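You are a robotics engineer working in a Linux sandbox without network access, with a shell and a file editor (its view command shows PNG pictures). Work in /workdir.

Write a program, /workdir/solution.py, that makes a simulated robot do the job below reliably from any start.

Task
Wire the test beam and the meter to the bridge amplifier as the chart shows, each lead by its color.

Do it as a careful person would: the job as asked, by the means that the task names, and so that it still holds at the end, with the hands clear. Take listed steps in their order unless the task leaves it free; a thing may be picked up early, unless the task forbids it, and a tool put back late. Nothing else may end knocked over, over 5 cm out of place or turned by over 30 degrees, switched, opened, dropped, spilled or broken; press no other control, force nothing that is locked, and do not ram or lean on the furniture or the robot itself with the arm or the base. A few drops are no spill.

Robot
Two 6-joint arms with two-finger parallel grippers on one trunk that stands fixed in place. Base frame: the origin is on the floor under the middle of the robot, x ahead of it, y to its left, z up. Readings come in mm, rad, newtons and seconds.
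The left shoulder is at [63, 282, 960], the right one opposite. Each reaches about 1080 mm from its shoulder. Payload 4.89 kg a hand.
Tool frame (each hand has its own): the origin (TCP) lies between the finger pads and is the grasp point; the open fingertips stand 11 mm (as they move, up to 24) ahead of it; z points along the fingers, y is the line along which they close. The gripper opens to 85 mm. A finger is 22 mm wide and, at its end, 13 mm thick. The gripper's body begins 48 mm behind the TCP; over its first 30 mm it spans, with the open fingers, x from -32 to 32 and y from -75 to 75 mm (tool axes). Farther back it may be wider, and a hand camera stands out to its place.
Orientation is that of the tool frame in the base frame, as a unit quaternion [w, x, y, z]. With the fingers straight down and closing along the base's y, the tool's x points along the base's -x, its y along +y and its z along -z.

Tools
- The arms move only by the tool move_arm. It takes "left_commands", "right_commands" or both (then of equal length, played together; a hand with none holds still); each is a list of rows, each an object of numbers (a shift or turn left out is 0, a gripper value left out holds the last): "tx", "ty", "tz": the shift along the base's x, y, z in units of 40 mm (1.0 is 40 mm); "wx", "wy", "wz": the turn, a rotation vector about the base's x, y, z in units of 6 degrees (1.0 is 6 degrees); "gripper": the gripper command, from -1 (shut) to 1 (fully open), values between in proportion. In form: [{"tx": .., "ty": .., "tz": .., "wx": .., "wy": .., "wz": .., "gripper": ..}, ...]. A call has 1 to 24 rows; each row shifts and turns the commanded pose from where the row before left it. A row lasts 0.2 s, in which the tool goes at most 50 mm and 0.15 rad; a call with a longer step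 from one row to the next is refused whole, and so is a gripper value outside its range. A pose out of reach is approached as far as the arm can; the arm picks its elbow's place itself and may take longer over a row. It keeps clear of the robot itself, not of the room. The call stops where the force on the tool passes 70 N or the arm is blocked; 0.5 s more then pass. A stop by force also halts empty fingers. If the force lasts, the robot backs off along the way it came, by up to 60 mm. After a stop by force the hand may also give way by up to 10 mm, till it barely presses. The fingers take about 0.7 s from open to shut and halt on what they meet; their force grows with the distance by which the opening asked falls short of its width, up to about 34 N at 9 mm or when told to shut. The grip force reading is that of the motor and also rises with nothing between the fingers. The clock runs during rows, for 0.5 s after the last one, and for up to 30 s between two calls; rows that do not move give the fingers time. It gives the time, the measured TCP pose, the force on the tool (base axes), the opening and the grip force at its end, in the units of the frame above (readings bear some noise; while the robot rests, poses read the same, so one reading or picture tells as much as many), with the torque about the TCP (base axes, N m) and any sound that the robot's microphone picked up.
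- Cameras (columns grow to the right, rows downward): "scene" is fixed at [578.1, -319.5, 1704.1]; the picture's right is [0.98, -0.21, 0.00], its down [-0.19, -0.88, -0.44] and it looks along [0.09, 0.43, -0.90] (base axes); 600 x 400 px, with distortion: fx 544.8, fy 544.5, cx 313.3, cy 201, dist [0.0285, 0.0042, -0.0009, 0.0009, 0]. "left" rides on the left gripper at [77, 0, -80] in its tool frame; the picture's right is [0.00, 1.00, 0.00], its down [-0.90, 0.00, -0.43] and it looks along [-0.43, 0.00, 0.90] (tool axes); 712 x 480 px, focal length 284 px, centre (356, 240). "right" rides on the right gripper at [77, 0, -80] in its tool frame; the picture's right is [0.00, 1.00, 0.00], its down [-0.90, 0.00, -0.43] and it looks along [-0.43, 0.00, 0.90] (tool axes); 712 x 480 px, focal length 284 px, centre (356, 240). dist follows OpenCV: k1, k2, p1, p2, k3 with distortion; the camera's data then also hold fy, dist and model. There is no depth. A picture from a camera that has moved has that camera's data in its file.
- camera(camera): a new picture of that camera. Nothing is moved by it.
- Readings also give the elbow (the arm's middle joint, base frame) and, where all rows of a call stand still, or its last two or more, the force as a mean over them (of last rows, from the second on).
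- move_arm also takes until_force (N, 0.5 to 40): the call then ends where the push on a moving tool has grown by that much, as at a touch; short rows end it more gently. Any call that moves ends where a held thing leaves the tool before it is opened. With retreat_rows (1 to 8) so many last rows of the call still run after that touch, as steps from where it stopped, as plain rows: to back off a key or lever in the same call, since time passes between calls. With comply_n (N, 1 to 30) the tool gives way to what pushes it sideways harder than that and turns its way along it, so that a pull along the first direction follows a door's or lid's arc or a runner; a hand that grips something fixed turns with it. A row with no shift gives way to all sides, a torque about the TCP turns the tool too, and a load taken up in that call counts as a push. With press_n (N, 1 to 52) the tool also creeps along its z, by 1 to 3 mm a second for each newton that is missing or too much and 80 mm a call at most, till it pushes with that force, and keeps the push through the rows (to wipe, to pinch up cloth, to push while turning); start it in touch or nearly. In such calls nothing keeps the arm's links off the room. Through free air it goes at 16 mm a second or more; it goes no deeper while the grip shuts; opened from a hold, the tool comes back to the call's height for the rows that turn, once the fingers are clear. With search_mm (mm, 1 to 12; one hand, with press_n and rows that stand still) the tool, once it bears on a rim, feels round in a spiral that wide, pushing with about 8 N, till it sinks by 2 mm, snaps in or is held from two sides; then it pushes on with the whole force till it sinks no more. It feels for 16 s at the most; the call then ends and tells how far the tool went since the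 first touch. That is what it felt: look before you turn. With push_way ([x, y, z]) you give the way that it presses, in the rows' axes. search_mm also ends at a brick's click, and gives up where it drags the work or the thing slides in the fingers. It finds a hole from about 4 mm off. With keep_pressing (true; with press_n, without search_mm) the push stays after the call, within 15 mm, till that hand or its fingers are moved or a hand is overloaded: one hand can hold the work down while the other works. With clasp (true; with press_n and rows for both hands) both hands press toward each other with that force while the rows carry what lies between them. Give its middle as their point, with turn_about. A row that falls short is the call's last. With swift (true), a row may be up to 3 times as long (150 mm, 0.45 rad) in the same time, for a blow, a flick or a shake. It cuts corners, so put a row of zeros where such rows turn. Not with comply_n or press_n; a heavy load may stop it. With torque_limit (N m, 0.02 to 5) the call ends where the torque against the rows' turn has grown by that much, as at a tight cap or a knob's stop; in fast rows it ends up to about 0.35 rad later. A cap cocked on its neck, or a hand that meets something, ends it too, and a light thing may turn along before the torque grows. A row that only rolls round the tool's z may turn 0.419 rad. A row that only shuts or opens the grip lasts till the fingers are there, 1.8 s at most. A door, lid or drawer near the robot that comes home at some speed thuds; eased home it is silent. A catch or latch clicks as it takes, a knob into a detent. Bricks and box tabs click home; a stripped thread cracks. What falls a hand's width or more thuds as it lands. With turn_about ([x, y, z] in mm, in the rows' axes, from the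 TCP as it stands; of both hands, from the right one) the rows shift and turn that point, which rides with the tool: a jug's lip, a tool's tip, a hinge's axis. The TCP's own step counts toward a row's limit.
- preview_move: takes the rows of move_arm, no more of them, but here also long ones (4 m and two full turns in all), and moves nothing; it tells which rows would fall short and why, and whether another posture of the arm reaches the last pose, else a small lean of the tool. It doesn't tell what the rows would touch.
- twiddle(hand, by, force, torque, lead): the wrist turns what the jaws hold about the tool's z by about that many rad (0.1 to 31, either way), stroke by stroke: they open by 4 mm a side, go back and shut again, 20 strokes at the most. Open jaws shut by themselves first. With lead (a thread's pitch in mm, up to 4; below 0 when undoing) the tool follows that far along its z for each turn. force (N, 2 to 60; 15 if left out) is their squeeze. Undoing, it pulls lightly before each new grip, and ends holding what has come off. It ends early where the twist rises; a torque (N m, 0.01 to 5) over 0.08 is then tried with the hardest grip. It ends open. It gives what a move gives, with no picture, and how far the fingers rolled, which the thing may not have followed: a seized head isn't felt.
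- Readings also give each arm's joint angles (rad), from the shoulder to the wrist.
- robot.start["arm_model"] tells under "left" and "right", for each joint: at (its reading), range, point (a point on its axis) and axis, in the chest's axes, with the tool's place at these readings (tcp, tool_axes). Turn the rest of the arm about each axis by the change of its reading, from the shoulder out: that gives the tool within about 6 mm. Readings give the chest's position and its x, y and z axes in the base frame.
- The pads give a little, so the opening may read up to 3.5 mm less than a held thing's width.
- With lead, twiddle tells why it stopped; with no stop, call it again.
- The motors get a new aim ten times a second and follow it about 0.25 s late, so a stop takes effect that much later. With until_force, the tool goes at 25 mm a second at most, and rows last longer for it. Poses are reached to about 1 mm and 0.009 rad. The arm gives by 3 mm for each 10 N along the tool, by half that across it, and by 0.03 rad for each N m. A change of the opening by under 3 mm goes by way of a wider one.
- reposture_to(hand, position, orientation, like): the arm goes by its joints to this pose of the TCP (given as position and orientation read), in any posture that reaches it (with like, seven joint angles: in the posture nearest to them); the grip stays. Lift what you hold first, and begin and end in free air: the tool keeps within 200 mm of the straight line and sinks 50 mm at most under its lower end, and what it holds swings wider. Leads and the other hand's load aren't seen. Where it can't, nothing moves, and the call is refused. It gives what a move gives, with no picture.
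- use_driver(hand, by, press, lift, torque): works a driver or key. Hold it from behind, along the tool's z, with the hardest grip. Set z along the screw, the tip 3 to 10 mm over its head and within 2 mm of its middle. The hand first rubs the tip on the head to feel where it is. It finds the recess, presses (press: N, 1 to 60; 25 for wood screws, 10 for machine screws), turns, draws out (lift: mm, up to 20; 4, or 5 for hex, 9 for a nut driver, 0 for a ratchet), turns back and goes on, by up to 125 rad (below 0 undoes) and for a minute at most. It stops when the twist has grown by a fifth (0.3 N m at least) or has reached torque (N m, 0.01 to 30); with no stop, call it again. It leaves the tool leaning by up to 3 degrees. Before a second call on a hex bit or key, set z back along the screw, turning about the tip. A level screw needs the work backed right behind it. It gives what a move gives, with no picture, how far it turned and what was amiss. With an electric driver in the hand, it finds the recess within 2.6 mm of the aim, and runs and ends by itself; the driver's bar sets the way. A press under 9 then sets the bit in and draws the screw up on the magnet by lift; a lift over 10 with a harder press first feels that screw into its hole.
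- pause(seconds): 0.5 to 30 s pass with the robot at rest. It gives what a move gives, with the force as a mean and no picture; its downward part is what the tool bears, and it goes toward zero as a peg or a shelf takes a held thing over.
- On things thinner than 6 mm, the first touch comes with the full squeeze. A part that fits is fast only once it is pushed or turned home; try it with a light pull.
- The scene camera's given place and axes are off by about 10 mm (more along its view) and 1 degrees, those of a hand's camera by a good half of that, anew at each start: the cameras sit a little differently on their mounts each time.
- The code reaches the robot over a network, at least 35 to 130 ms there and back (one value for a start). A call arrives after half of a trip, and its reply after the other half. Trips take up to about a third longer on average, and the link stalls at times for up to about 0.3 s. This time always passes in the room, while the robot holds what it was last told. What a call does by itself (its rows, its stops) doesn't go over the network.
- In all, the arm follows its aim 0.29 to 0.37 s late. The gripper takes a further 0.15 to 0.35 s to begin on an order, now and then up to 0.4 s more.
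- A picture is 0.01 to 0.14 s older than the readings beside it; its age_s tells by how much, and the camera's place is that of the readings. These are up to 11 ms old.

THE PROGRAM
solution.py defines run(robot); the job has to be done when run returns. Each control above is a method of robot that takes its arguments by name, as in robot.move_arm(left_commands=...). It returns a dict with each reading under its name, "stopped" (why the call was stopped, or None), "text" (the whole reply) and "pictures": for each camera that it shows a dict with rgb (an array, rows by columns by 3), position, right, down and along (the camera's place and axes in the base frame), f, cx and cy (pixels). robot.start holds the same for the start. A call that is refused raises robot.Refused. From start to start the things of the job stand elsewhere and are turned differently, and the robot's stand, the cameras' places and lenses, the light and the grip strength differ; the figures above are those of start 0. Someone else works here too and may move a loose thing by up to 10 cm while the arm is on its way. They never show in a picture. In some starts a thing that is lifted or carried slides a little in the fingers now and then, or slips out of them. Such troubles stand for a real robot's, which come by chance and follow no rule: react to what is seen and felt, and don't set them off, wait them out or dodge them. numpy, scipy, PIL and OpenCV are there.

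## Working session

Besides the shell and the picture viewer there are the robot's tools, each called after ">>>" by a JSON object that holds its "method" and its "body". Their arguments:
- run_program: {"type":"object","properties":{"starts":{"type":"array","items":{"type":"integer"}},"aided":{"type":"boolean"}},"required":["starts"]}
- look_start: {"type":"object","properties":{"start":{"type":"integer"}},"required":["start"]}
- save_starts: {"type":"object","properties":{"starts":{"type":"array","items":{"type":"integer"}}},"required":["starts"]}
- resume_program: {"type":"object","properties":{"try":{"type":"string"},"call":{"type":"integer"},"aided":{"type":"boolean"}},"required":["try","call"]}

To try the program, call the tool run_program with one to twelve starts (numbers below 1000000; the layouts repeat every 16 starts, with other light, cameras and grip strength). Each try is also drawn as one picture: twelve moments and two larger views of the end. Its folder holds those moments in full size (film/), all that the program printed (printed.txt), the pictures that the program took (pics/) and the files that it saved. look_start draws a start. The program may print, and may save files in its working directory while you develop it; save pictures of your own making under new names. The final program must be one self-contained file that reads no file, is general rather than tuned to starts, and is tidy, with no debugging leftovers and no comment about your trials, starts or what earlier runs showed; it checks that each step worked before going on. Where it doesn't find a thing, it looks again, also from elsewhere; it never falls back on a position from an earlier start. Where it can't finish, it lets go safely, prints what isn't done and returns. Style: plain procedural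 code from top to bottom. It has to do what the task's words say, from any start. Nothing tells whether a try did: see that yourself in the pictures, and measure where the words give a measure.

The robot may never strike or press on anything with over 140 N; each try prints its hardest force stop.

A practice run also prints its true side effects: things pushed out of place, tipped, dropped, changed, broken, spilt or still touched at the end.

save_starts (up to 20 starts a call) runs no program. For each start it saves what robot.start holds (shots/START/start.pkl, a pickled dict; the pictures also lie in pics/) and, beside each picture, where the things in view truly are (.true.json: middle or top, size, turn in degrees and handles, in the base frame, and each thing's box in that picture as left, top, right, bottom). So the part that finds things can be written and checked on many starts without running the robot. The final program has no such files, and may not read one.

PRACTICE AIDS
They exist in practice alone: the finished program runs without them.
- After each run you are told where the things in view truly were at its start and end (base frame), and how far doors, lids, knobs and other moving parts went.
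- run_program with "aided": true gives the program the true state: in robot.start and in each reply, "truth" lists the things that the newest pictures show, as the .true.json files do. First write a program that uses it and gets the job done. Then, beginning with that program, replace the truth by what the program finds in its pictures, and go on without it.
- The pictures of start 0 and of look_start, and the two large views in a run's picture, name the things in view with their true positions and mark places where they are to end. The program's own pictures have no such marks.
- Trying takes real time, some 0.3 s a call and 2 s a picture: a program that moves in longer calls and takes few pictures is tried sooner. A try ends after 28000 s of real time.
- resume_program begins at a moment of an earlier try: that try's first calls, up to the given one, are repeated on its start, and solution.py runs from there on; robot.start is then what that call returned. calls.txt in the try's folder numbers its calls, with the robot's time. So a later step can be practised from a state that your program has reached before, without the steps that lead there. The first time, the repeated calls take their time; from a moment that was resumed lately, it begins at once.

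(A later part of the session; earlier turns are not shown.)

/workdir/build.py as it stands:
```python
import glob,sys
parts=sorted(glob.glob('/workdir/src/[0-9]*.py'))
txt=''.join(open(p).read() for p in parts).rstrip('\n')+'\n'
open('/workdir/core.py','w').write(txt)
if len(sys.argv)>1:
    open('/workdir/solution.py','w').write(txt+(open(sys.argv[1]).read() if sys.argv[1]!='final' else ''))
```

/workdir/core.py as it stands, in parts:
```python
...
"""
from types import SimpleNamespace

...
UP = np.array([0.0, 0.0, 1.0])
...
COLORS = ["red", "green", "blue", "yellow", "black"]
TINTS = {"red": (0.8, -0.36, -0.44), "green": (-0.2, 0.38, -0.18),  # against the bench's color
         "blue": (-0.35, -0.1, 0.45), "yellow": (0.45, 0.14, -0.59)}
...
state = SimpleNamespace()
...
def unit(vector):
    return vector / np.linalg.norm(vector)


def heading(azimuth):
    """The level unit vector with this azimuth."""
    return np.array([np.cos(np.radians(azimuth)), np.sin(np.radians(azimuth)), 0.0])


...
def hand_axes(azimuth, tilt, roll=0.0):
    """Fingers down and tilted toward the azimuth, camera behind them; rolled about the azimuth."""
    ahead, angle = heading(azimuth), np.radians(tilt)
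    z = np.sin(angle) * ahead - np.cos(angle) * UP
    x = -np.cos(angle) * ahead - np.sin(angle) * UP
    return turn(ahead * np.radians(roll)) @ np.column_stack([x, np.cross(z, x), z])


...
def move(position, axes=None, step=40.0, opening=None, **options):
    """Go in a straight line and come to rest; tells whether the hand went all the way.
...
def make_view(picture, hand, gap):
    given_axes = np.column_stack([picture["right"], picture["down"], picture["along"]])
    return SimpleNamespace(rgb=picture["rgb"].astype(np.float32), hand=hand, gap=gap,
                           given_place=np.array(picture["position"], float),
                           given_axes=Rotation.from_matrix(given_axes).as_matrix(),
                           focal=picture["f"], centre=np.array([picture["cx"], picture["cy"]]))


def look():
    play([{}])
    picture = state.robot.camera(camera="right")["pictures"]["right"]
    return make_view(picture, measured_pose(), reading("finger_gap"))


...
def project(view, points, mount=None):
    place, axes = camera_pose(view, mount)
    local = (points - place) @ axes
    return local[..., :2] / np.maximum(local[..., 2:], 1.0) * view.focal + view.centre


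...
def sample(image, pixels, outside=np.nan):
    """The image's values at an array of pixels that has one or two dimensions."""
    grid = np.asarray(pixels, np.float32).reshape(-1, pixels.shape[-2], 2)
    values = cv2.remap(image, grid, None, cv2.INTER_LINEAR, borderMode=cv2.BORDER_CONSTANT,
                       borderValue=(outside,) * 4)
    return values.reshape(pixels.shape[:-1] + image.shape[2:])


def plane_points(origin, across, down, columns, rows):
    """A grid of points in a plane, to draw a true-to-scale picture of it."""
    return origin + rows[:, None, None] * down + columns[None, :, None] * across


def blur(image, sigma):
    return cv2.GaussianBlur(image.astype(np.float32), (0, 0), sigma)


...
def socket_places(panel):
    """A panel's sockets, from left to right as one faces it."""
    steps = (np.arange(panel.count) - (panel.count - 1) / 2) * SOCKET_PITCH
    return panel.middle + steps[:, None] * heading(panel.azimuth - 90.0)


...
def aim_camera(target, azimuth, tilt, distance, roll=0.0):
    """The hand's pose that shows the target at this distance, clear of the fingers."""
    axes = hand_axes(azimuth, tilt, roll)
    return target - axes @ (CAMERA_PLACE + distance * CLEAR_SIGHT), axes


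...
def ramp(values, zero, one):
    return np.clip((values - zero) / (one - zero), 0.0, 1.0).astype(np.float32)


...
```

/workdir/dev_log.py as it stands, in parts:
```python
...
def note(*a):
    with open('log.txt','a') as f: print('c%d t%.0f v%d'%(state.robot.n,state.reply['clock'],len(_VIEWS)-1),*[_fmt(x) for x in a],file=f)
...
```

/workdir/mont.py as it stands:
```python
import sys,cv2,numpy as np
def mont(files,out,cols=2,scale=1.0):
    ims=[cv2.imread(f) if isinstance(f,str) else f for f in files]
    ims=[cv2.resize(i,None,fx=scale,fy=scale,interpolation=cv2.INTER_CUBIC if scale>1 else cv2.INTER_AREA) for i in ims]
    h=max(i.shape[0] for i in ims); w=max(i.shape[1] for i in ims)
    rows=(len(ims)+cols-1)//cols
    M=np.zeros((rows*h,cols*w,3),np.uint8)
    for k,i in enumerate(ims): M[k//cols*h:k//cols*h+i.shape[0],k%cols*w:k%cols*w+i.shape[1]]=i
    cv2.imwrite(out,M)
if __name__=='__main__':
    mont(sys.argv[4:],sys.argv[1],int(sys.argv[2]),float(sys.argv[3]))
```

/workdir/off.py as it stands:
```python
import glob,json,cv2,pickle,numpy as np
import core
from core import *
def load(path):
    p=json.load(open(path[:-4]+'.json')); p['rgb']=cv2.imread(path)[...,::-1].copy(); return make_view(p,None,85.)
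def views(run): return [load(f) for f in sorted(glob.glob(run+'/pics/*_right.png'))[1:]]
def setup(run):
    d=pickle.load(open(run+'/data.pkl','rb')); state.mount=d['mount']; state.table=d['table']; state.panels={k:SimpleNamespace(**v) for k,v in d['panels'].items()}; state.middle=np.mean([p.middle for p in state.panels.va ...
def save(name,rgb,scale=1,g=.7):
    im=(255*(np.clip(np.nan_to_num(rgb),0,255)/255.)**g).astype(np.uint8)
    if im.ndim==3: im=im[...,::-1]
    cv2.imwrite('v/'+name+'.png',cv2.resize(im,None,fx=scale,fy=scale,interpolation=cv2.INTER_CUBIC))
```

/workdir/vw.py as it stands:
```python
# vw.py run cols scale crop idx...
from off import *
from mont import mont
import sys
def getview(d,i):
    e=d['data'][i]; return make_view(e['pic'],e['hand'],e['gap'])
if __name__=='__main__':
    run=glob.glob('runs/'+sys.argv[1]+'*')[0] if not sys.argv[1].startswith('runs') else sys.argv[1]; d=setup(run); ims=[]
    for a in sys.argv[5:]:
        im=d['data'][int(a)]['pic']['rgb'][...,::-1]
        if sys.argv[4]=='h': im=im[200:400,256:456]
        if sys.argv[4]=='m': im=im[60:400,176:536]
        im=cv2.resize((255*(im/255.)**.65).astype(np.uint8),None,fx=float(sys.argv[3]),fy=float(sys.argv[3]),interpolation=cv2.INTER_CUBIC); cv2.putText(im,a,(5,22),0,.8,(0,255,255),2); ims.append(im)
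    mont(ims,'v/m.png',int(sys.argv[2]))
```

```bash
cd /workdir && grep -v "seen\|snap\|home\|touch" runs/011_start14/log.txt | cut -c1-170 | head -70; grep -h "pinched\|tugged" runs/011_*/log.txt | cut -c1-150
```

```text
c32 t41 v9 leads (red blue green black yellow) (4.00 12.0 3.00 12.0 5.50)
c35 t53 v10 lead green (([894.3 -15.1] 90.7 0.90) ([822.9 -16.8] 91.0 0.85)) 0
c38 t57 v11 grasp [822.6 -16.1 746.0] 92.1 0.92 (15 92.1) mess 0.00
c59 t88 v12 outcome green beam seated
c63 t92 v13 lead green (([883.0 -12.1] 32.1 0.90)) 0
c66 t97 v14 grasp [883.2 -11.4 746.0] 32.1 0.92 (15 32.1) mess 0.00
c88 t129 v15 outcome green amplifier seated
c92 t133 v16 leads (red blue black yellow) (4.00 11.0 12.0 4.50)
c95 t141 v17 lead red (([676.2 -131.3] 87.2 0.86) ([747.2 -135.4] 86.6 0.84)) 0
c98 t144 v18 grasp [676.1 -130.6 746.0] 86.6 0.90 (15 86.6) mess 188.0
c101 t147 v19 pinch 9.00 ([671.7 -190.2 741.6] 79.9 2 35.0) 0 27
c101 t147 v19 tug to [784.0 -135.9 746.0]
c108 t159 v19 pinched 2.70
c110 t166 v19 tugged True [-0.07 -0.41] 2.70 None
c114 t171 v19 outcome red beam hemmed in
c124 t183 v22 lead red (([765.5 -131.3] 125.2 0.56) ([754.3 -143.3] 113.0 0.54)) 0
c127 t186 v23 grasp [754.2 -143.1 746.0] 112.4 0.65 (15 112.4) mess 360.0
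c130 t189 v24 pinch 6.00 ([772.1 -184.7 742.1] 107.9 2 20.0) 0 31
c130 t189 v24 tug to [826.3 -135.9 746.0]
c137 t200 v24 pinched 2.40
c139 t204 v24 tugged True [-0.06 0.31] 2.40 None
c143 t210 v24 outcome red beam hemmed in
c147 t214 v25 lead red (([825.1 -111.2] 118.8 0.79) ([817.1 -137.7] 96.6 0.77)) 0
c150 t218 v26 grasp [817.1 -137.5 746.0] 96.0 0.79 (15 96.0) mess 156.0
c153 t220 v27 pinch 4.00 ([822.5 -171.6 743.1] 102.0 2 10.0) 0 31
c153 t220 v27 tug to [781.0 -135.9 746.0]
c160 t232 v27 pinched 1.70
c162 t237 v27 tugged True [-0.05 0.19] 1.70 None
c166 t242 v27 outcome red beam hemmed in
c170 t246 v28 lead red (([784.6 -137.4] 85.7 0.88) ([826.3 -111.0] 116.7 0.81)) 0
c173 t250 v29 grasp [784.6 -137.4 746.0] 85.7 0.88 (15 85.7) mess 0.00
c194 t280 v30 outcome red beam seated
c198 t284 v31 lead red (([811.1 -100.9] 10.2 0.85)) 0
c201 t288 v32 grasp [811.2 -100.4 746.0] 9.63 0.90 (15 9.63) mess 0.00
c223 t320 v33 outcome red amplifier seated
c227 t324 v34 leads (blue black yellow) (1.00 12.0 4.50)
c230 t331 v35 lead blue (([742.4 -43.9] 57.6 0.89) ([682.5 -4.92] 57.3 0.86)) 2
c233 t335 v36 pinch 17.0 ([694.4 -130.3 741.5] 65.1 2 75.0) 12 31
c233 t335 v36 tug to [778.2 -135.9 746.0]
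c240 t347 v36 pinched 2.20
c243 t356 v36 tugged True [-0.12 0.05] 2.20 None
c251 t365 v37 lead blue (([769.4 -135.7] 94.2 0.91) ([676.6 -61.5] 97.1 0.78)) 1
c254 t369 v38 pinch 32.0 ([679.5 -194.6 741.5] 98.6 2 110.0) 6 26
c254 t369 v38 tug to [592.3 -135.8 746.0]
c261 t381 v38 pinched 1.50
c264 t389 v38 tugged True [-0.21 0.06] 1.50 None
c272 t398 v39 lead blue (([650.8 -158.3] 67.5 0.93) ([725.3 -191.2] 53.6 0.91)) 0
c275 t402 v40 grasp [725.3 -190.8 746.0] 54.4 0.91 (15 54.4) mess 0.00
c286 !! stop None [-0.3, 0.5, 0.2] ['heard: thud, thud, thud']
c290 t424 v41 miss 0.47 [-2.00 -11.2 2.10]
c296 t432 v41 miss 0.56 [-2.60 -9.60 1.30]
c300 t436 v41 miss 0.40 [-1.40 -9.00 0.80]
c305 t442 v41 miss 0.37 [-2.80 -9.80 1.20]
c310 t448 v41 miss 0.33 [-2.10 -10.7 1.00]
c319 t463 v41 outcome blue amplifier put down
c323 t466 v42 lead blue (([613.8 -183.3] 146.7 0.94) ([781.0 -136.0] 90.1 0.92)) 0
c326 t471 v43 grasp [780.9 -135.3 746.0] 90.1 0.94 (15 90.1) mess 0.00
c349 t502 v44 outcome blue amplifier seated
c353 t506 v45 lead blue (([624.0 -172.5] -167.4 0.93)) 0
c356 t510 v46 grasp [623.5 -172.4 746.0] -167.4 0.93 (15 -167.4) mess 0.00
c377 t545 v47 outcome blue beam seated
c381 t549 v48 leads (black yellow) (0.00 4.50)
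c405 t585 v56 lead black (([852.9 -250.6] -152.5 0.73) ([898.8 -232.4] 3.73 0.72)) 0
c408 t590 v57 outcome black beam not found
c432 t626 v65 lead black (([484.9 -240.0] 49.2 0.84) ([895.6 -231.6] 2.53 0.72)) 0
c435 t631 v66 outcome black beam not found
c456 t664 v73 lead black (([990.2 50.4] -166.1 0.59) ([342.5 -61.9] -61.3 0.52)) 1
c459 t669 v74 tug to None
c462 t672 v75 outcome black beam not found
c486 t707 v83 lead black (([899.6 -232.4] 3.73 0.71) ([567.6 -238.6] 148.3 0.66)) 0
c107 t163 v19 pinched 2.20
c109 t168 v19 tugged True [0.14 0.20] 2.20 None
c159 t236 v25 pinched 2.60
c161 t241 v25 tugged True [0.01 -0.02] 2.60 None
c210 t311 v31 pinched 2.80
c212 t317 v31 tugged True [-0.03 -0.18] 2.80 None
c292 t435 v41 pinched 1.50
c294 t442 v41 tugged True [-0.18 -0.10] 1.10 None
c48 t71 v12 pinched 2.60
c50 t75 v12 tugged True [-0.08 0.05] 2.60 None
c128 t184 v21 pinched 2.60
c131 t192 v21 tugged True [-0.11 -0.09] 2.60 None
c149 t216 v23 pinched 2.70
c152 t225 v23 tugged True [-0.03 -0.24] 3.00 None
c203 t295 v29 pinched 2.90
c205 t300 v29 tugged True [0.01 0.20] 2.90 None
c254 t371 v35 pinched 2.90
c256 t378 v35 tugged True [0.04 0.06] 2.90 None
c105 t155 v18 pinched 1.20
c108 t164 v18 tugged True [-0.16 0.11] 0.70 None
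c185 t275 v27 pinched 1.90
c188 t283 v27 tugged True [-0.09 0.14] 1.30 None
c274 t406 v39 pinched 2.20
c276 t412 v39 tugged True [-0.09 0.04] 2.20 None
c108 t159 v19 pinched 2.70
c110 t166 v19 tugged True [-0.07 -0.41] 2.70 None
c137 t200 v24 pinched 2.40
c139 t204 v24 tugged True [-0.06 0.31] 2.40 None
c160 t232 v27 pinched 1.70
c162 t237 v27 tugged True [-0.05 0.19] 1.70 None
c240 t347 v36 pinched 2.20
c243 t356 v36 tugged True [-0.12 0.05] 2.20 None
c261 t381 v38 pinched 1.50
c264 t389 v38 tugged True [-0.21 0.06] 1.50 None
c108 t160 v19 pinched 2.80
c110 t166 v19 tugged True [-0.18 -0.03] 2.80 None
c188 t278 v28 pinched 1.90
c191 t287 v28 tugged True [0.15 0.27] 1.90 None
c110 t175 v19 pinched 2.80
c112 t179 v19 tugged True [-0.14 0.02] 2.80 None
c189 t294 v28 pinched 2.00
c192 t302 v28 tugged True [-0.04 0.29] 2.00 None
c270 t422 v37 pinched 1.90
c272 t428 v37 tugged True [0.05 -0.16] 1.90 None
```

```bash
cd /workdir && cat > vo.py <<'E'
# vo.py run cols scale idx... : overview pictures, upright, cropped
from off import *
from mont import mont
import sys
d=setup(glob.glob('runs/'+sys.argv[1])[0]); ims=[]
for a in sys.argv[4:]:
    im=d['data'][int(a)]['pic']['rgb'][0:330,40:672,::-1][::-1,::-1]
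    im=cv2.resize((255*(im/255.)**.75).astype(np.uint8),None,fx=float(sys.argv[3]),fy=float(sys.argv[3]),interpolation=cv2.INTER_CUBIC); cv2.putText(im,a,(5,22),0,.8,(0,255,255),2); ims.append(im)
mont(ims,'v/m.png',int(sys.argv[2]))
E
python3 vo.py 011_start14 3 0.9 9 17 20 25 28 35 37 39 42
```

```text
(no output)
```

View /workdir/v/m.png

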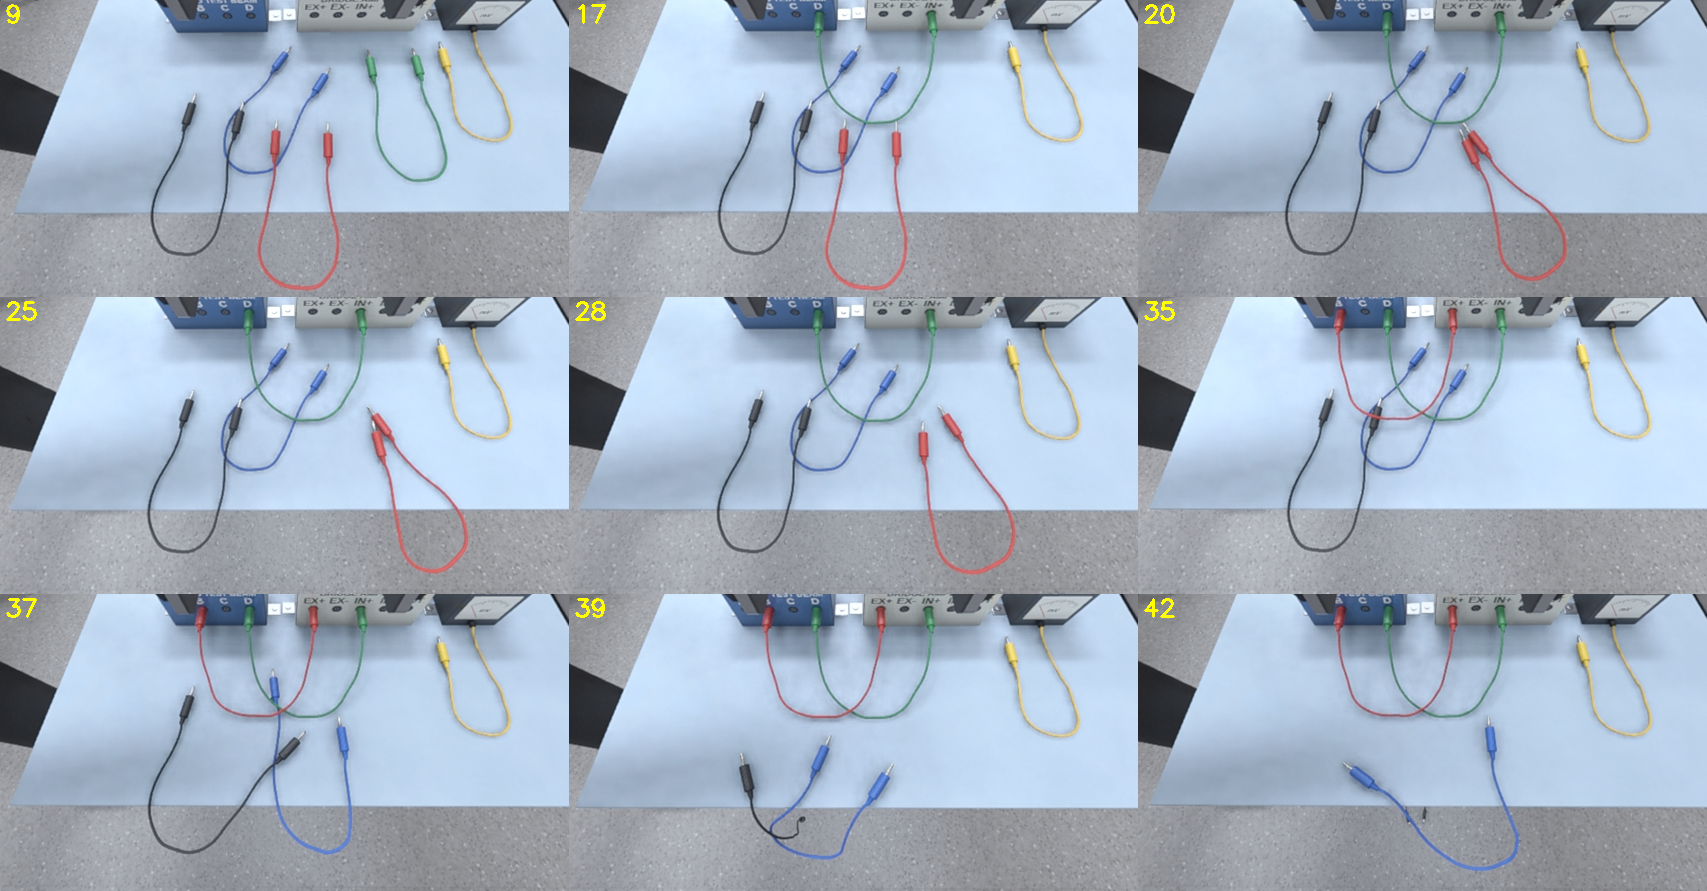

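```bash
cd /workdir && python3 t12.py 011_start14:9 011_start14:16 011_start14:34 011_start14:37 011_start1:9 011_start11:9 011_start7:9 011_start10:9; grep -h "leads" runs/011_*/log.txt | cut -c1-100
```

```text
3.7961361408233643
c32 t43 v9 leads (red blue green black yellow) (12.0 3.00 4.00 14.0 5.50)
c91 t136 v16 leads (red green black yellow) (1.00 2.00 12.0 5.50)
c197 t290 v29 leads (green black yellow) (0.00 0.00 5.50)
c276 t409 v38 leads (black yellow) (0.00 4.50)
c32 t41 v9 leads (red blue green black yellow) (2.00 12.0 3.00 3.00 5.50)
c115 t162 v19 leads (blue green black yellow) (1.00 2.00 2.00 5.50)
c241 t348 v33 leads (green black yellow) (0.00 0.00 5.50)
c343 t503 v44 leads (black yellow) (0.00 4.50)
c32 t42 v9 leads (red blue green black yellow) (3.00 14.0 5.00 4.00 5.50)
c91 t131 v16 leads (blue green black yellow) (2.00 3.00 2.00 5.50)
c172 t253 v25 leads (green black yellow) (1.00 0.00 5.50)
c258 t382 v36 leads (green yellow) (0.00 5.50)
c32 t41 v9 leads (red blue green black yellow) (4.00 12.0 3.00 12.0 5.50)
c92 t133 v16 leads (red blue black yellow) (4.00 11.0 12.0 4.50)
c227 t324 v34 leads (blue black yellow) (1.00 12.0 4.50)
c381 t549 v48 leads (black yellow) (0.00 4.50)
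c32 t43 v9 leads (red blue green black yellow) (1.00 3.00 3.00 4.00 5.50)
c91 t134 v16 leads (blue green black yellow) (1.00 2.00 2.00 5.50)
c175 t256 v26 leads (green black yellow) (0.00 0.00 5.50)
c254 t377 v35 leads (black yellow) (0.00 4.50)
c32 t45 v9 leads (red blue green black yellow) (3.00 12.0 3.00 2.00 5.50)
c93 t149 v16 leads (red blue green yellow) (2.00 11.0 2.00 5.50)
c176 t272 v26 leads (blue green yellow) (1.00 2.00 5.50)
c256 t398 v35 leads (green yellow) (0.00 5.50)
```

View /workdir/v/m.png

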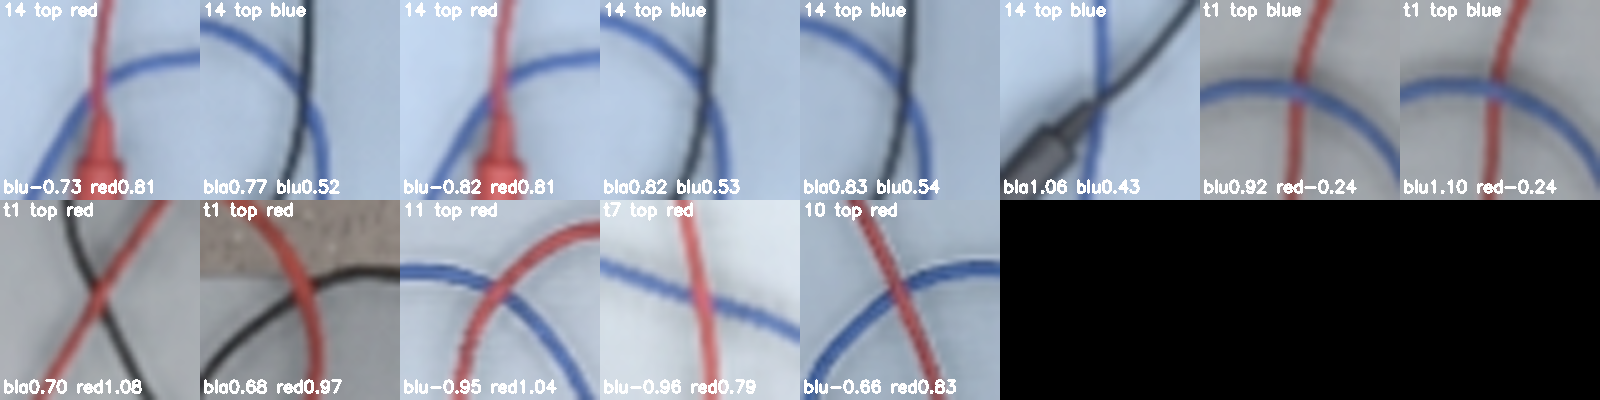

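```bash
cd /workdir && for r in runs/011_*; do echo $r; python3 - $r <<'E'
import sys,re
L=open(sys.argv[1]+'/log.txt').read().splitlines(); cur=''
for l in L:
    w=l.split()
    if len(w)<4: continue
    if w[3]=='grasp': cur=w[2]+' mess '+w[-1]+' az '+w[7]
    elif w[3]=='touch': cur+=' touch '+w[4]
    elif w[3]=='seen': cur+=' '+' '.join(w[3:])
    elif w[3] in('miss','gap'): cur+=' '+w[3]
    elif w[3]=='home': cur+=' home '+' '.join(w[4:])
    elif w[3]=='outcome':
        m=re.search(r'mess (\S+)',cur); t=re.search(r'touch (\S+)',cur); s=re.search(r'seen (\S+) side (\S+) tip (\S+) edges (\S+)',cur)
        odd=(m and m[1]!='0.00') or 'miss' in cur or 'gap' in cur or (t and t[1]!='None' and abs(float(t[1]))>1) or (s and (abs(float(s[1]))>1.8 or abs(float(s[3]))>4 or float(s[4])<.5))
        if odd: print('  ',' '.join(w[4:]),'|',cur)
        cur=''
E
done; grep -h touch runs/010*/printed.txt | awk '{if ($5>1.5||$5<-1.5) print}'
```

```text
runs/011_start1
   red beam hemmed in | v18 mess 316.0 az 70.8 touch 0.15
   red amplifier hemmed in | v24 mess 184.0 az 81.3 touch 0.05
   green amplifier seated | v36 mess 4.00 az 24.6 touch -0.60 seen -0.40 side 1.03 tip -3.93 edges 0.64 home [0.59 -0.95 0.22] 0 0
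   black amplifier hemmed in | v40 mess 220.0 az 117.3 touch 0.05
runs/011_start10
   red beam hemmed in | v11 mess 164.0 az 103.6 touch 0.58
   blue beam hemmed in | v28 mess 104.0 az 169.2 touch 0.28
runs/011_start11
   blue beam seated | v23 mess 12.0 az 152.2 touch -0.02 seen -0.55 side -0.82 tip -1.53 edges 0.74 home [-0.15 -1.57 0.05] 0 0
   black beam seated | v34 mess 60.0 az 155.4 touch -0.12 seen -0.63 side -0.39 tip -0.80 edges 0.86 home [-0.15 -0.43 0.15] 0 0
   green beam hemmed in | v38 mess 336.0 az 72.0 touch 0.23
runs/011_start14
   red beam hemmed in | v18 mess 188.0 az 86.6 touch 0.43
   red beam hemmed in | v23 mess 360.0 az 112.4 touch 0.33
   red beam hemmed in | v26 mess 156.0 az 96.0 touch 0.53
   red beam seated | v29 mess 0.00 az 85.7 touch 0.18 seen 0.55 side 1.21 tip -4.33 edges 0.59 home [0.82 -0.60 -0.01] 0 0
   blue amplifier put down | v40 mess 0.00 az 54.4 touch 0.28 seen 1.58 side 0.66 tip 6.67 edges 0.72 miss miss miss miss miss
runs/011_start3
   blue beam hemmed in | v18 mess 272.0 az 81.6 touch 0.09
   green beam seated | v30 mess 0.00 az 100.4 touch -0.06 seen 0.14 side -0.50 tip -4.33 edges 0.65 home [-0.38 -1.58 0.11] 0 0
runs/011_start7
   red beam hemmed in | v18 mess 160.0 az 91.6 touch -0.11
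   red beam seated | v21 mess 0.00 az 91.0 touch 0.24 seen -0.27 side 0.78 tip -4.33 edges 0.70 home [0.87 -0.83 -0.19] 0 0
   red amplifier seated | v24 mess 16.0 az 35.4 touch -0.26 seen 0.14 side 0.72 tip -3.93 edges 0.73 home [0.68 -2.33 0.59] 0 0
   green beam seated | v39 mess 0.00 az 104.7 touch -0.06 seen -0.55 side 0.52 tip -4.33 edges 0.73 home [0.77 0.45 0.51] 0 0
c251 t337 v49 touch 3.49
c149 t190 v29 touch 6.25
c262 t356 v48 touch 5.90
c283 t389 v51 touch 4.05
c304 t423 v54 touch 6.29
c320 t446 v57 touch 3.00
c358 t497 v63 touch 5.60
c396 t559 v72 touch 8.00
c417 t589 v75 touch None
c117 t153 v23 touch 2.44
c44 t61 v11 touch 2.80
c119 t158 v23 touch 2.29
```

```bash
cd /workdir && for s in 1 11 3 7 10; do echo start $s; grep -A3 -B2 " pinch " runs/011_start$s/log.txt | grep "lead \| pinch \|tug to" | cut -d' ' -f3- | cut -c1-110; done | head -70; python3 vo.py 011_start11 3 0.8 9 17 19 21 23 26 28 31 37
```

```text
start 1
v17 lead red (([620.9 -43.4] 71.4 0.91) ([552.3 -24.9] 72.5 0.71)) 0
v19 pinch 4.00 ([541.8 -56.3 743.4] 72.3 2 10.0) 0 28
v19 tug to [564.5 -84.5 746.3]
v23 lead red (([621.9 -44.7] 81.3 0.88)) 0
v25 pinch 4.00 ([612.8 -77.2 743.4] 55.6 2 10.0) 0 31
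v25 tug to [621.9 -84.5 746.3]
v30 lead green (([805.0 14.8] 98.6 0.91) ([734.7 3.00] 99.2 0.91)) 1
v31 pinch 4.00 ([741.6 -31.1 743.4] 102.2 2 10.0) 0 25
v31 tug to [735.0 -84.5 746.3]
v39 lead black (([456.8 1.13] 117.3 0.96) ([395.5 -35.3] 120.0 0.91)) 0
v41 pinch 16.0 ([506.8 -78.1 741.8] 124.8 2 70.0) 0 29
v41 tug to [468.0 -84.5 746.3]
start 11
v17 lead blue (([604.7 40.6] 89.0 0.92) ([676.2 40.7] 90.2 0.92)) 1
v18 pinch 18.0 ([595.9 -62.7 741.8] 89.6 2 80.0) 13 26
v18 tug to [616.4 -84.4 746.3]
v26 lead black (([527.0 30.4] 80.2 0.80) ([458.0 36.9] 86.0 0.63)) 2
v27 pinch 17.0 ([517.7 -68.0 741.8] 86.3 2 75.0) 14 25
v27 tug to [490.5 -84.4 746.3]
v31 lead black (([464.9 -32.3] 156.0 0.92)) 0
v33 pinch 20.0 ([566.4 -84.2 741.8] 158.3 2 90.0) 0 31
v33 tug to None
v37 lead green (([733.2 12.3] 72.6 0.93) ([801.4 -10.2] 71.5 0.91)) 0
v39 pinch 4.00 ([723.6 -21.6 743.4] 74.1 2 10.0) 0 26
v39 tug to [733.3 -84.3 746.3]
start 3
v17 lead blue (([650.5 -166.2] 81.3 0.93) ([579.8 -155.6] 80.7 0.90)) 0
v19 pinch 9.00 ([570.3 -214.7 741.9] 71.6 2 35.0) 0 23
v19 tug to [579.5 -234.8 746.2]
v27 lead green (([753.3 -98.6] 84.0 0.78) ([681.4 -94.6] 86.7 0.65)) 1
v28 pinch 11.0 ([674.9 -164.0 741.8] 74.5 2 45.0) 0 26
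v28 tug to [681.4 -234.8 746.2]
start 7
v17 lead red (([629.0 -221.1] 91.0 0.88) ([557.0 -223.2] 91.6 0.87)) 0
v19 pinch 5.00 ([558.9 -263.2 742.7] 90.8 2 15.0) 0 23
v19 tug to [532.7 -234.7 746.2]
v27 lead blue (([661.7 -154.8] 71.4 0.92) ([594.0 -132.0] 72.6 0.85)) 1
v28 pinch 15.0 ([570.2 -218.1 741.7] 90.1 2 65.0) 0 31
v28 tug to [617.8 -234.8 746.2]
v36 lead green (([781.2 -145.8] 97.7 0.89) ([710.2 -155.4] 98.6 0.69)) 1
v37 pinch 4.00 ([716.3 -189.5 743.4] 102.2 2 10.0) 0 24
v37 tug to [710.3 -234.8 746.2]
start 10
v10 lead red (([727.3 -155.3] 103.6 0.93) ([657.9 -171.7] 103.6 0.92)) 0
v12 pinch 7.00 ([669.7 -219.7 741.9] 99.1 2 25.0) 0 27
v12 tug to [633.5 -184.6 746.1]
v20 lead blue (([751.8 -51.9] 92.2 0.93) ([680.3 -54.8] 92.8 0.92)) 2
v21 pinch 4.00 ([752.0 -86.6 743.2] 89.0 2 10.0) 0 28
v21 tug to [751.6 -184.6 746.1]
v22 lead blue (([681.8 -59.7] 80.8 0.95) ([783.6 -161.3] 39.8 0.95)) 1
v23 pinch 22.0 ([632.8 -172.1 741.6] 67.6 2 100.0) 18 27
v23 tug to [597.7 -184.6 746.1]
v27 lead blue (([637.5 -176.1] 169.8 0.93)) 0
v29 pinch 8.00 ([691.5 -184.5 741.8] 164.7 2 30.0) 0 31
v29 tug to [745.2 -184.6 746.1]
v34 lead green (([905.1 -72.4] 96.6 0.92) ([834.1 -80.9] 96.0 0.87)) 1
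v35 pinch 4.00 ([839.8 -115.0 743.2] 99.6 2 10.0) 0 26
v35 tug to [834.5 -184.5 746.1]
```

View /workdir/v/m.png

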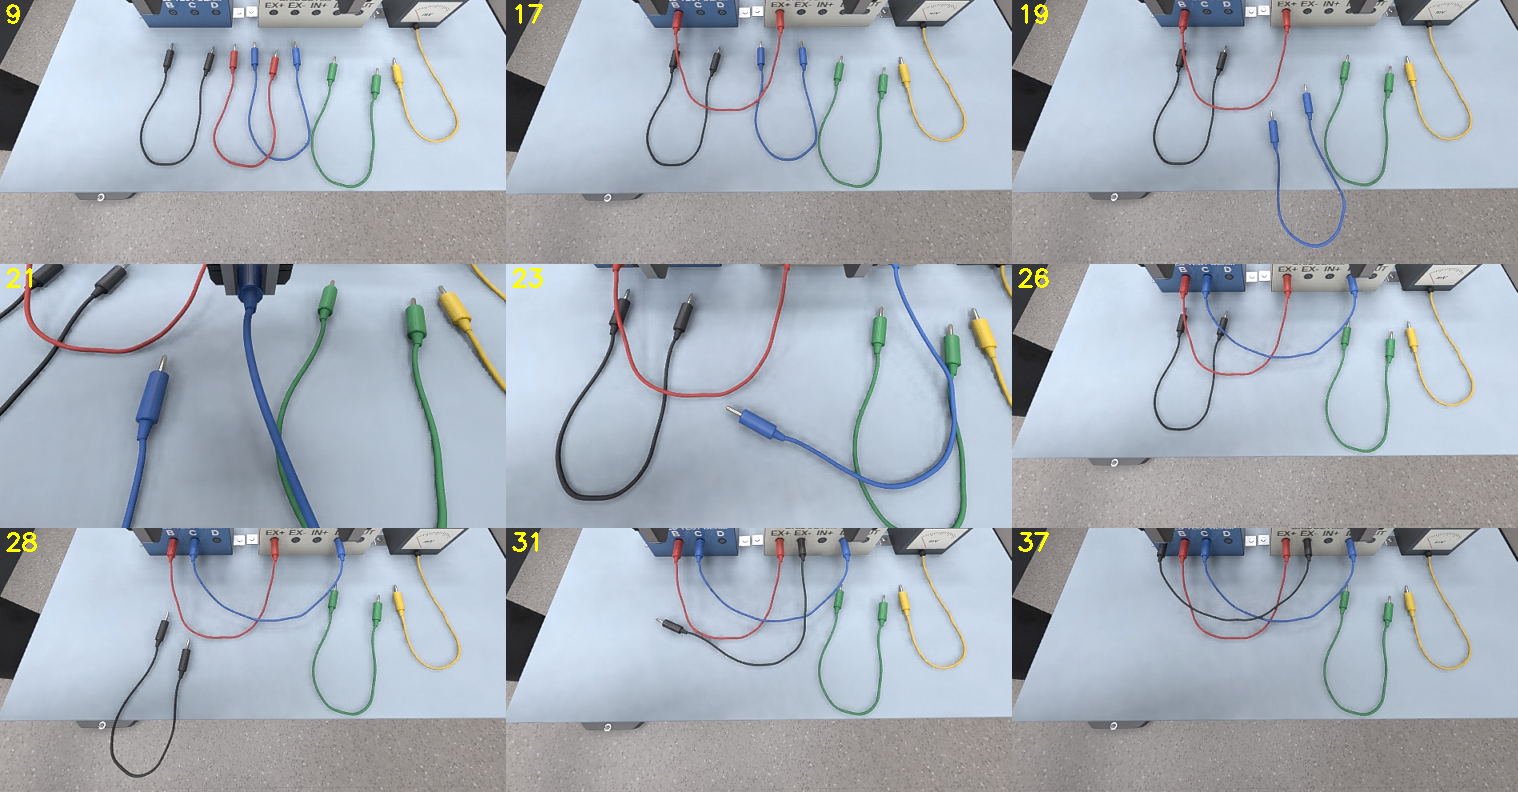

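```bash
cd /workdir && python3 - <<'E'
from off import *
from mont import mont
ims=[]
for r in ['007_start16','008_start19','008_start20','008_start23','008_start26','008_start28']:
    d=setup('runs/'+r); im=d['data'][0]['pic']['rgb'][::-1,::-1,::-1].copy(); ims.append(im[100:480,76:636])
    print(r,d['data'][0]['hand'][0]-state.middle,[(np.round(t['centre']-state.middle),t['yaw']) for t in d['data'][0]['truth'] if 'chart' in t['name']])
mont(ims,'v/m.png',3,1)
E
```

```text
007_start16 [ 50.93955966 -19.51012703 190.3432734 ] [(array([ 85., 267.,  89.]), -4.0)]
008_start19 [ 49.6496374  -50.08306135 198.32922179] [(array([ 26., 252.,  90.]), -6.0)]
008_start20 [ 51.41738368 -48.1196215  201.09048575] [(array([ 32., 287.,  89.]), -3.0)]
008_start23 [ 49.55484823 -48.35829862 199.8179147 ] [(array([ 48., 313.,  89.]), 0.0)]
008_start26 [ 49.98969779 -50.13529083 200.5595617 ] [(array([ 56., 259.,  89.]), -12.0)]
008_start28 [ 49.91609934 -50.12387295 200.59146707] [(array([ 20., 216.,  89.]), -4.0)]
```

View /workdir/v/m.png

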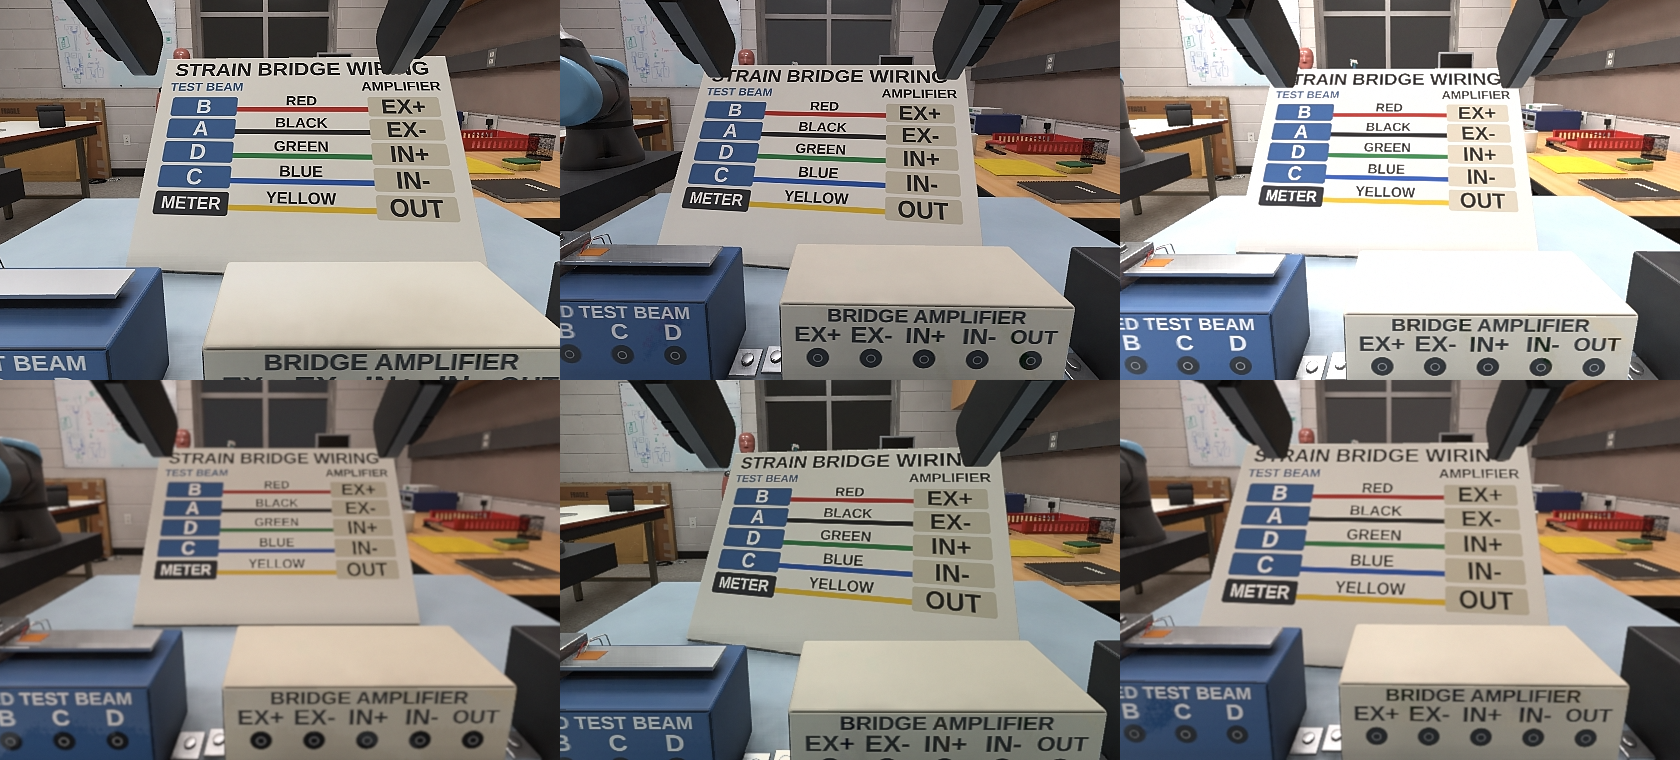

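```bash
cd /workdir && cat > src/47_chart.py <<'E'


# ---------------------------------------------------------------- the chart

def find_bars(rgb):
    """The left and right end of each long thin line that lies about level in an upright picture."""
    dark = -np.log(blur(rgb.min(2), 0.6) + 5)
    ridge = cv2.morphologyEx(dark, cv2.MORPH_TOPHAT, np.ones((13, 1), np.uint8))
    crest = (ridge > 0.25) & (ridge > 0.6 * cv2.dilate(ridge, np.ones((5, 1), np.uint8)))
    lines = cv2.morphologyEx(np.uint8(crest), cv2.MORPH_OPEN, np.ones((1, 15), np.uint8))
    _, labels, boxes, _ = cv2.connectedComponentsWithStats(lines)
    bars = []
    for label, (left, _, width, _, area) in enumerate(boxes):
        if 60 < width < 300 and area < 9 * width:
            rows, columns = np.nonzero(labels == label)
            line = np.poly1d(np.polyfit(columns, rows, 1))
            bars.append([(column, line(column)) for column in (left - 0.5, left + width - 0.5)])
    return np.array(sorted(bars, key=lambda bar: bar[0][1] + bar[1][1]))


def find_chart(rgb):
    """The homography from (share of a bar's length, row number) to pixels, or None."""
    bars, count = find_bars(rgb), len(COLORS)
    table = np.float32([(end, row) for row in range(count) for end in (0, 1)])
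    best, least = None, 2.5
    for top, bottom in combinations(bars, 2):
        length = np.linalg.norm(top[1] - top[0])
        if 0.4 * length < np.linalg.norm(bottom.mean(0) - top.mean(0)) < 1.2 * length:
            chosen = [np.linalg.norm(bars - guess, axis=2).sum(1).argmin() for guess in np.linspace(top, bottom, count)]
            ends = np.float32(bars[chosen].reshape(-1, 2))
            mapping = cv2.findHomography(table, ends)[0] if len(set(chosen)) == count else None
            if mapping is not None:
                miss = np.linalg.norm(cv2.perspectiveTransform(table[None], mapping)[0] - ends, axis=1).mean()
                if miss < least:
                    best, least = mapping, miss
    return best


def chart_patch(rgb, mapping, alongs, rows):
    return sample(rgb, cv2.perspectiveTransform(np.float32(np.dstack(np.meshgrid(alongs, rows))), mapping), 0.0)


def lettering(patch):
    """The word on a label, light on dark or dark on light, cut out and brought to one size; and its width."""
    gray = patch[..., :2].mean(2)
    low, ground, high = np.percentile(gray[8:-8, 8:-8], (2, 50, 98))
    ink = ramp(gray, ground, high if high - ground > ground - low else low)
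    count, labels = cv2.connectedComponents(np.uint8(ink > 0.45))
    cut_off = np.r_[0, labels[0], labels[-1], labels[:, 0], labels[:, -1]]
    rows, columns = np.nonzero(~np.isin(labels, cut_off) & (np.bincount(labels.ravel(), minlength=count) > 25)[labels])
    if len(rows) == 0:
        return np.zeros(24 * 48), 1.0
    word = ink[rows.min():rows.max() + 1, columns.min():columns.max() + 1]
    scaled = blur(cv2.resize(word, (48, 24), interpolation=cv2.INTER_AREA), 1.0).ravel()
    return unit(scaled - scaled.mean() + 1e-6), word.shape[1] / word.shape[0]


def socket_labels(view, panel):
    """The words over a panel's sockets."""
    grids = [plane_points(socket, heading(panel.azimuth - 90.0), UP, np.arange(-18.5, 18.5, 0.25),
                          np.arange(24.0, 9.0, -0.25)) for socket in socket_places(panel)]
    return [lettering(sample(view.rgb, project(view, grid), 0.0)) for grid in grids]


def pair_up(scores, least):
    """Each row's column, if every pair scores at least that and is the best of its column; else None."""
    rows, columns = linear_sum_assignment(-scores)
    note("pairs", scores[rows, columns], (scores[rows, columns] - np.sort(scores, axis=0)[-2][columns]))
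    if scores[rows, columns].min() < least or np.any(scores.argmax(0)[columns] != rows):
        return None
    return dict(zip(rows.tolist(), columns.tolist()))


def decode_chart(view, labels):
    """For each color, the sockets at its bar's ends as (panel name, index); None if that isn't plain."""
    rgb = np.ascontiguousarray(view.rgb[::-1, ::-1])
    mapping = find_chart(rgb)
    if mapping is None:
        return None
    rows, middle = range(len(COLORS)), np.linspace(0.2, 0.8, 30)
    ratios = np.array([np.median(chart_patch(rgb, mapping, middle, [row])[0], axis=0)
                       / np.median(chart_patch(rgb, mapping, middle, [row + 0.25])[0] + 1, axis=0) for row in rows])
    tints = ratios / (ratios.mean(1, keepdims=True) + 0.05)
    tints -= tints.mean(1, keepdims=True)
    typical = np.array([TINTS.get(color, (0.0, 0.0, 0.0)) for color in COLORS])
    colors = pair_up(-np.linalg.norm(tints[:, None] - typical, axis=2), -0.9)
    if colors is None:
        return None
    wiring = {COLORS[colors[row]]: [] for row in rows}
    for name, alongs in (("beam", np.linspace(-0.48, 0.0, 150)), ("amplifier", np.linspace(1.0, 1.48, 150))):
        words = [lettering(chart_patch(rgb, mapping, alongs, row + np.linspace(-0.38, 0.38, 50))) for row in rows]
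        sockets = pair_up(np.array([[word @ label - 0.3 * abs(np.log(width / label_width))
                                     for label, label_width in labels[name]] for word, width in words]), 0.5)
        if sockets is None:
            return None
        for row, index in sockets.items():
            wiring[COLORS[colors[row]]].append((name, index))
    return wiring


def read_chart():
    """Match the words on the chart with those on the panels, from as many places as it takes."""
    ahead, across = heading(state.azimuth), heading(state.azimuth - 90.0)
    for sideways, height, distance in ((50.0, 200.0, 160.0), (0.0, 170.0, 140.0), (110.0, 220.0, 190.0),
                                       (-70.0, 200.0, 170.0), (170.0, 190.0, 150.0), (50.0, 260.0, 180.0)):
        labels = {}
        for name, panel in state.panels.items():
            move(*aim_camera(panel.middle + 15.0 * UP, panel.azimuth, 55.0, distance))
            labels[name] = socket_labels(look(), panel)
        move(state.middle + sideways * across - 50.0 * ahead + height * UP, hand_axes(state.azimuth, 55.0))
        wiring = decode_chart(look(), labels)
        if wiring:
            return wiring
    return None
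E
sed -i 's/^from types import SimpleNamespace/from itertools import combinations\nfrom types import SimpleNamespace/' src/10_base.py
python3 build.py; cat > t14.py <<'E'
from off import *
from mont import mont
import core
out=[]; core.note=lambda *a:out.append('%.2f/%.2f'%(a[1].min(),a[2].min()))
P=[]; _l=core.lettering
def L(p): P.append(p); return _l(p)
core.lettering=L
ims=[]
for r in sorted(glob.glob('runs/00[78]_*')):
    d=setup(r); vs=views(r); out.clear(); P.clear()
    labels={'beam':socket_labels(vs[6],state.panels['beam']),'amplifier':socket_labels(vs[3],state.panels['amplifier'])}
    e=d['data'][0]; w=decode_chart(make_view(e['pic'],e['hand'],85),labels)
    print(r,w and ' '.join(c[:3]+''.join(str(i) for _,i in x) for c,x in w.items()),out)
    ims.append(np.hstack([cv2.resize(np.uint8(p[...,::-1]),(90,36)) for p in P]))
mont(ims,'v/m.png',1)
E
python3 t14.py
```

```text
runs/007_start16 None ['-0.20/0.34', '-0.04/0.00']
runs/007_start17 None ['-0.19/0.35', '-0.02/0.00']
runs/008_start18 None ['-0.24/0.36', '0.00/0.00']
runs/008_start19 None ['-0.21/0.33', '-0.04/0.00']
runs/008_start20 None ['-0.14/0.39', '0.00/0.00']
runs/008_start21 None ['-0.16/0.37', '0.00/0.00']
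runs/008_start22 None ['-0.21/0.34', '-0.04/0.00']
runs/008_start23 None []
runs/008_start24 None ['-0.24/0.34', '0.00/0.00']
runs/008_start25 None ['-0.26/0.34', '0.00/0.00']
runs/008_start26 None ['-0.20/0.34', '-0.03/0.00']
runs/008_start27 None ['-0.19/0.35', '0.00/0.00']
runs/008_start28 None ['-0.20/0.37', '0.00/0.00']
runs/008_start30 None ['-0.20/0.35', '-0.04/0.00']
```

View /workdir/v/m.png

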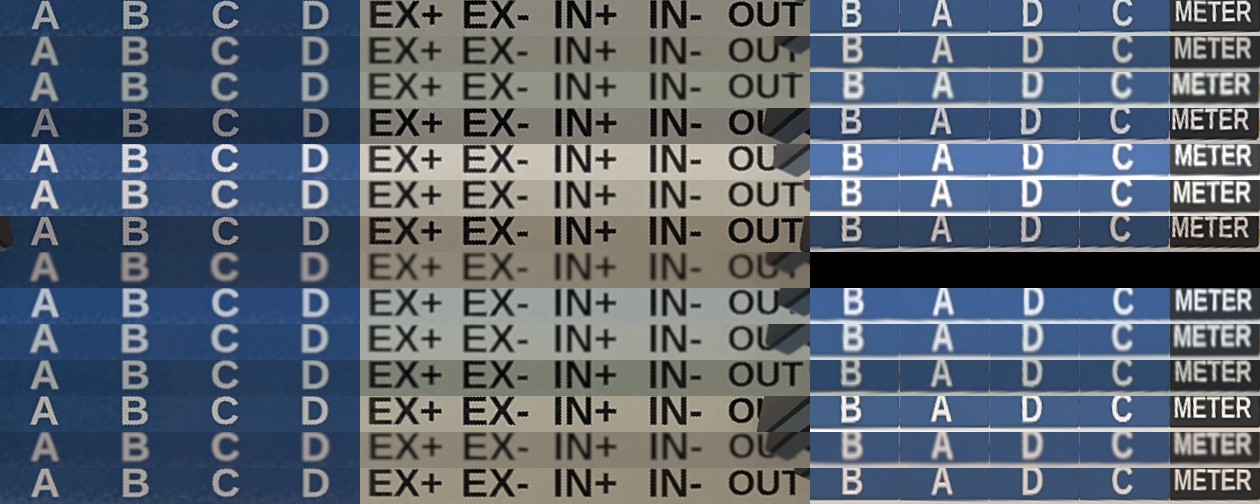

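```bash
cd /workdir && sed -i 's/np.arange(24.0, 9.0, -0.25)/np.arange(25.5, 10.0, -0.25)/; s/row + np.linspace(-0.38, 0.38, 50)/row + np.linspace(-0.52, 0.26, 50)/; s/panel.middle + 15.0 \* UP/panel.middle + 35.0 * UP/' src/47_chart.py && python3 build.py && sed -i 's/vs\[3\],state/vs[1],state/' t14.py && python3 t14.py; python3 - <<'E'
from off import *
d=setup('runs/008_start23'); rgb=d['data'][0]['pic']['rgb'][::-1,::-1].astype(np.float32)
print(find_bars(rgb).round().reshape(-1,4))
d=setup('runs/008_start28'); rgb=d['data'][0]['pic']['rgb'][::-1,::-1].astype(np.float32)
print(find_bars(rgb).round().reshape(-1,4))
E
```

```text
runs/007_start16 red10 bla01 gre32 blu23 yel4 ['-0.20/0.34', '0.89/0.25', '0.94/0.58']
runs/007_start17 red10 bla01 gre32 blu23 yel4 ['-0.19/0.35', '0.95/0.31', '0.92/0.54']
runs/008_start18 red10 bla01 gre32 blu23 yel4 ['-0.24/0.36', '0.93/0.29', '0.92/0.46']
runs/008_start19 red10 bla01 gre32 blu23 yel4 ['-0.21/0.33', '0.93/0.30', '0.93/0.51']
runs/008_start20 red10 bla01 gre32 blu23 yel4 ['-0.14/0.39', '0.90/0.25', '0.94/0.54']
runs/008_start21 red10 bla01 gre32 blu23 yel4 ['-0.16/0.37', '0.94/0.33', '0.94/0.61']
runs/008_start22 red10 bla01 gre32 blu23 yel4 ['-0.21/0.34', '0.94/0.28', '0.95/0.55']
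runs/008_start23 None []
runs/008_start24 red10 bla01 gre32 blu23 yel4 ['-0.24/0.34', '0.91/0.27', '0.85/0.51']
runs/008_start25 red10 bla01 gre32 blu23 yel4 ['-0.26/0.34', '0.91/0.28', '0.90/0.52']
runs/008_start26 red10 bla01 gre32 blu23 yel4 ['-0.20/0.34', '0.93/0.31', '0.93/0.55']
runs/008_start27 red10 bla01 gre32 blu23 yel4 ['-0.19/0.35', '0.93/0.28', '0.93/0.61']
runs/008_start28 red10 bla01 gre32 blu23 yel4 ['-0.20/0.37', '0.91/0.31', '0.84/0.49']
runs/008_start30 red10 bla01 gre32 blu23 yel4 ['-0.20/0.35', '0.91/0.25', '0.93/0.56']
[[274.  50. 382.  50.]
 [496. 178. 654. 164.]
 [278. 210. 406. 212.]
 [ 56. 230. 142. 222.]
 [294. 230. 408. 230.]
 [524. 248. 598. 249.]
 [294. 249. 410. 249.]
 [ 58. 272. 126. 264.]
 [292. 271. 410. 270.]
 [292. 292. 412. 292.]
 [256. 345. 494. 344.]
 [ 78. 376. 232. 375.]]
[[268.  48. 410.  49.]
 [292.  62. 412.  61.]
 [494. 178. 658. 164.]
 [268. 216. 400. 217.]
 [ 38. 227. 106. 224.]
 [112. 237. 180. 229.]
 [264. 239. 400. 241.]
 [528. 249. 608. 250.]
 [260. 263. 400. 266.]
 [ 32. 270. 102. 264.]
 [256. 289. 400. 293.]
 [186. 301. 246. 303.]
 [250. 316. 402. 322.]
 [ 78. 371. 232. 371.]
 [ 10. 402.  94. 403.]]
```

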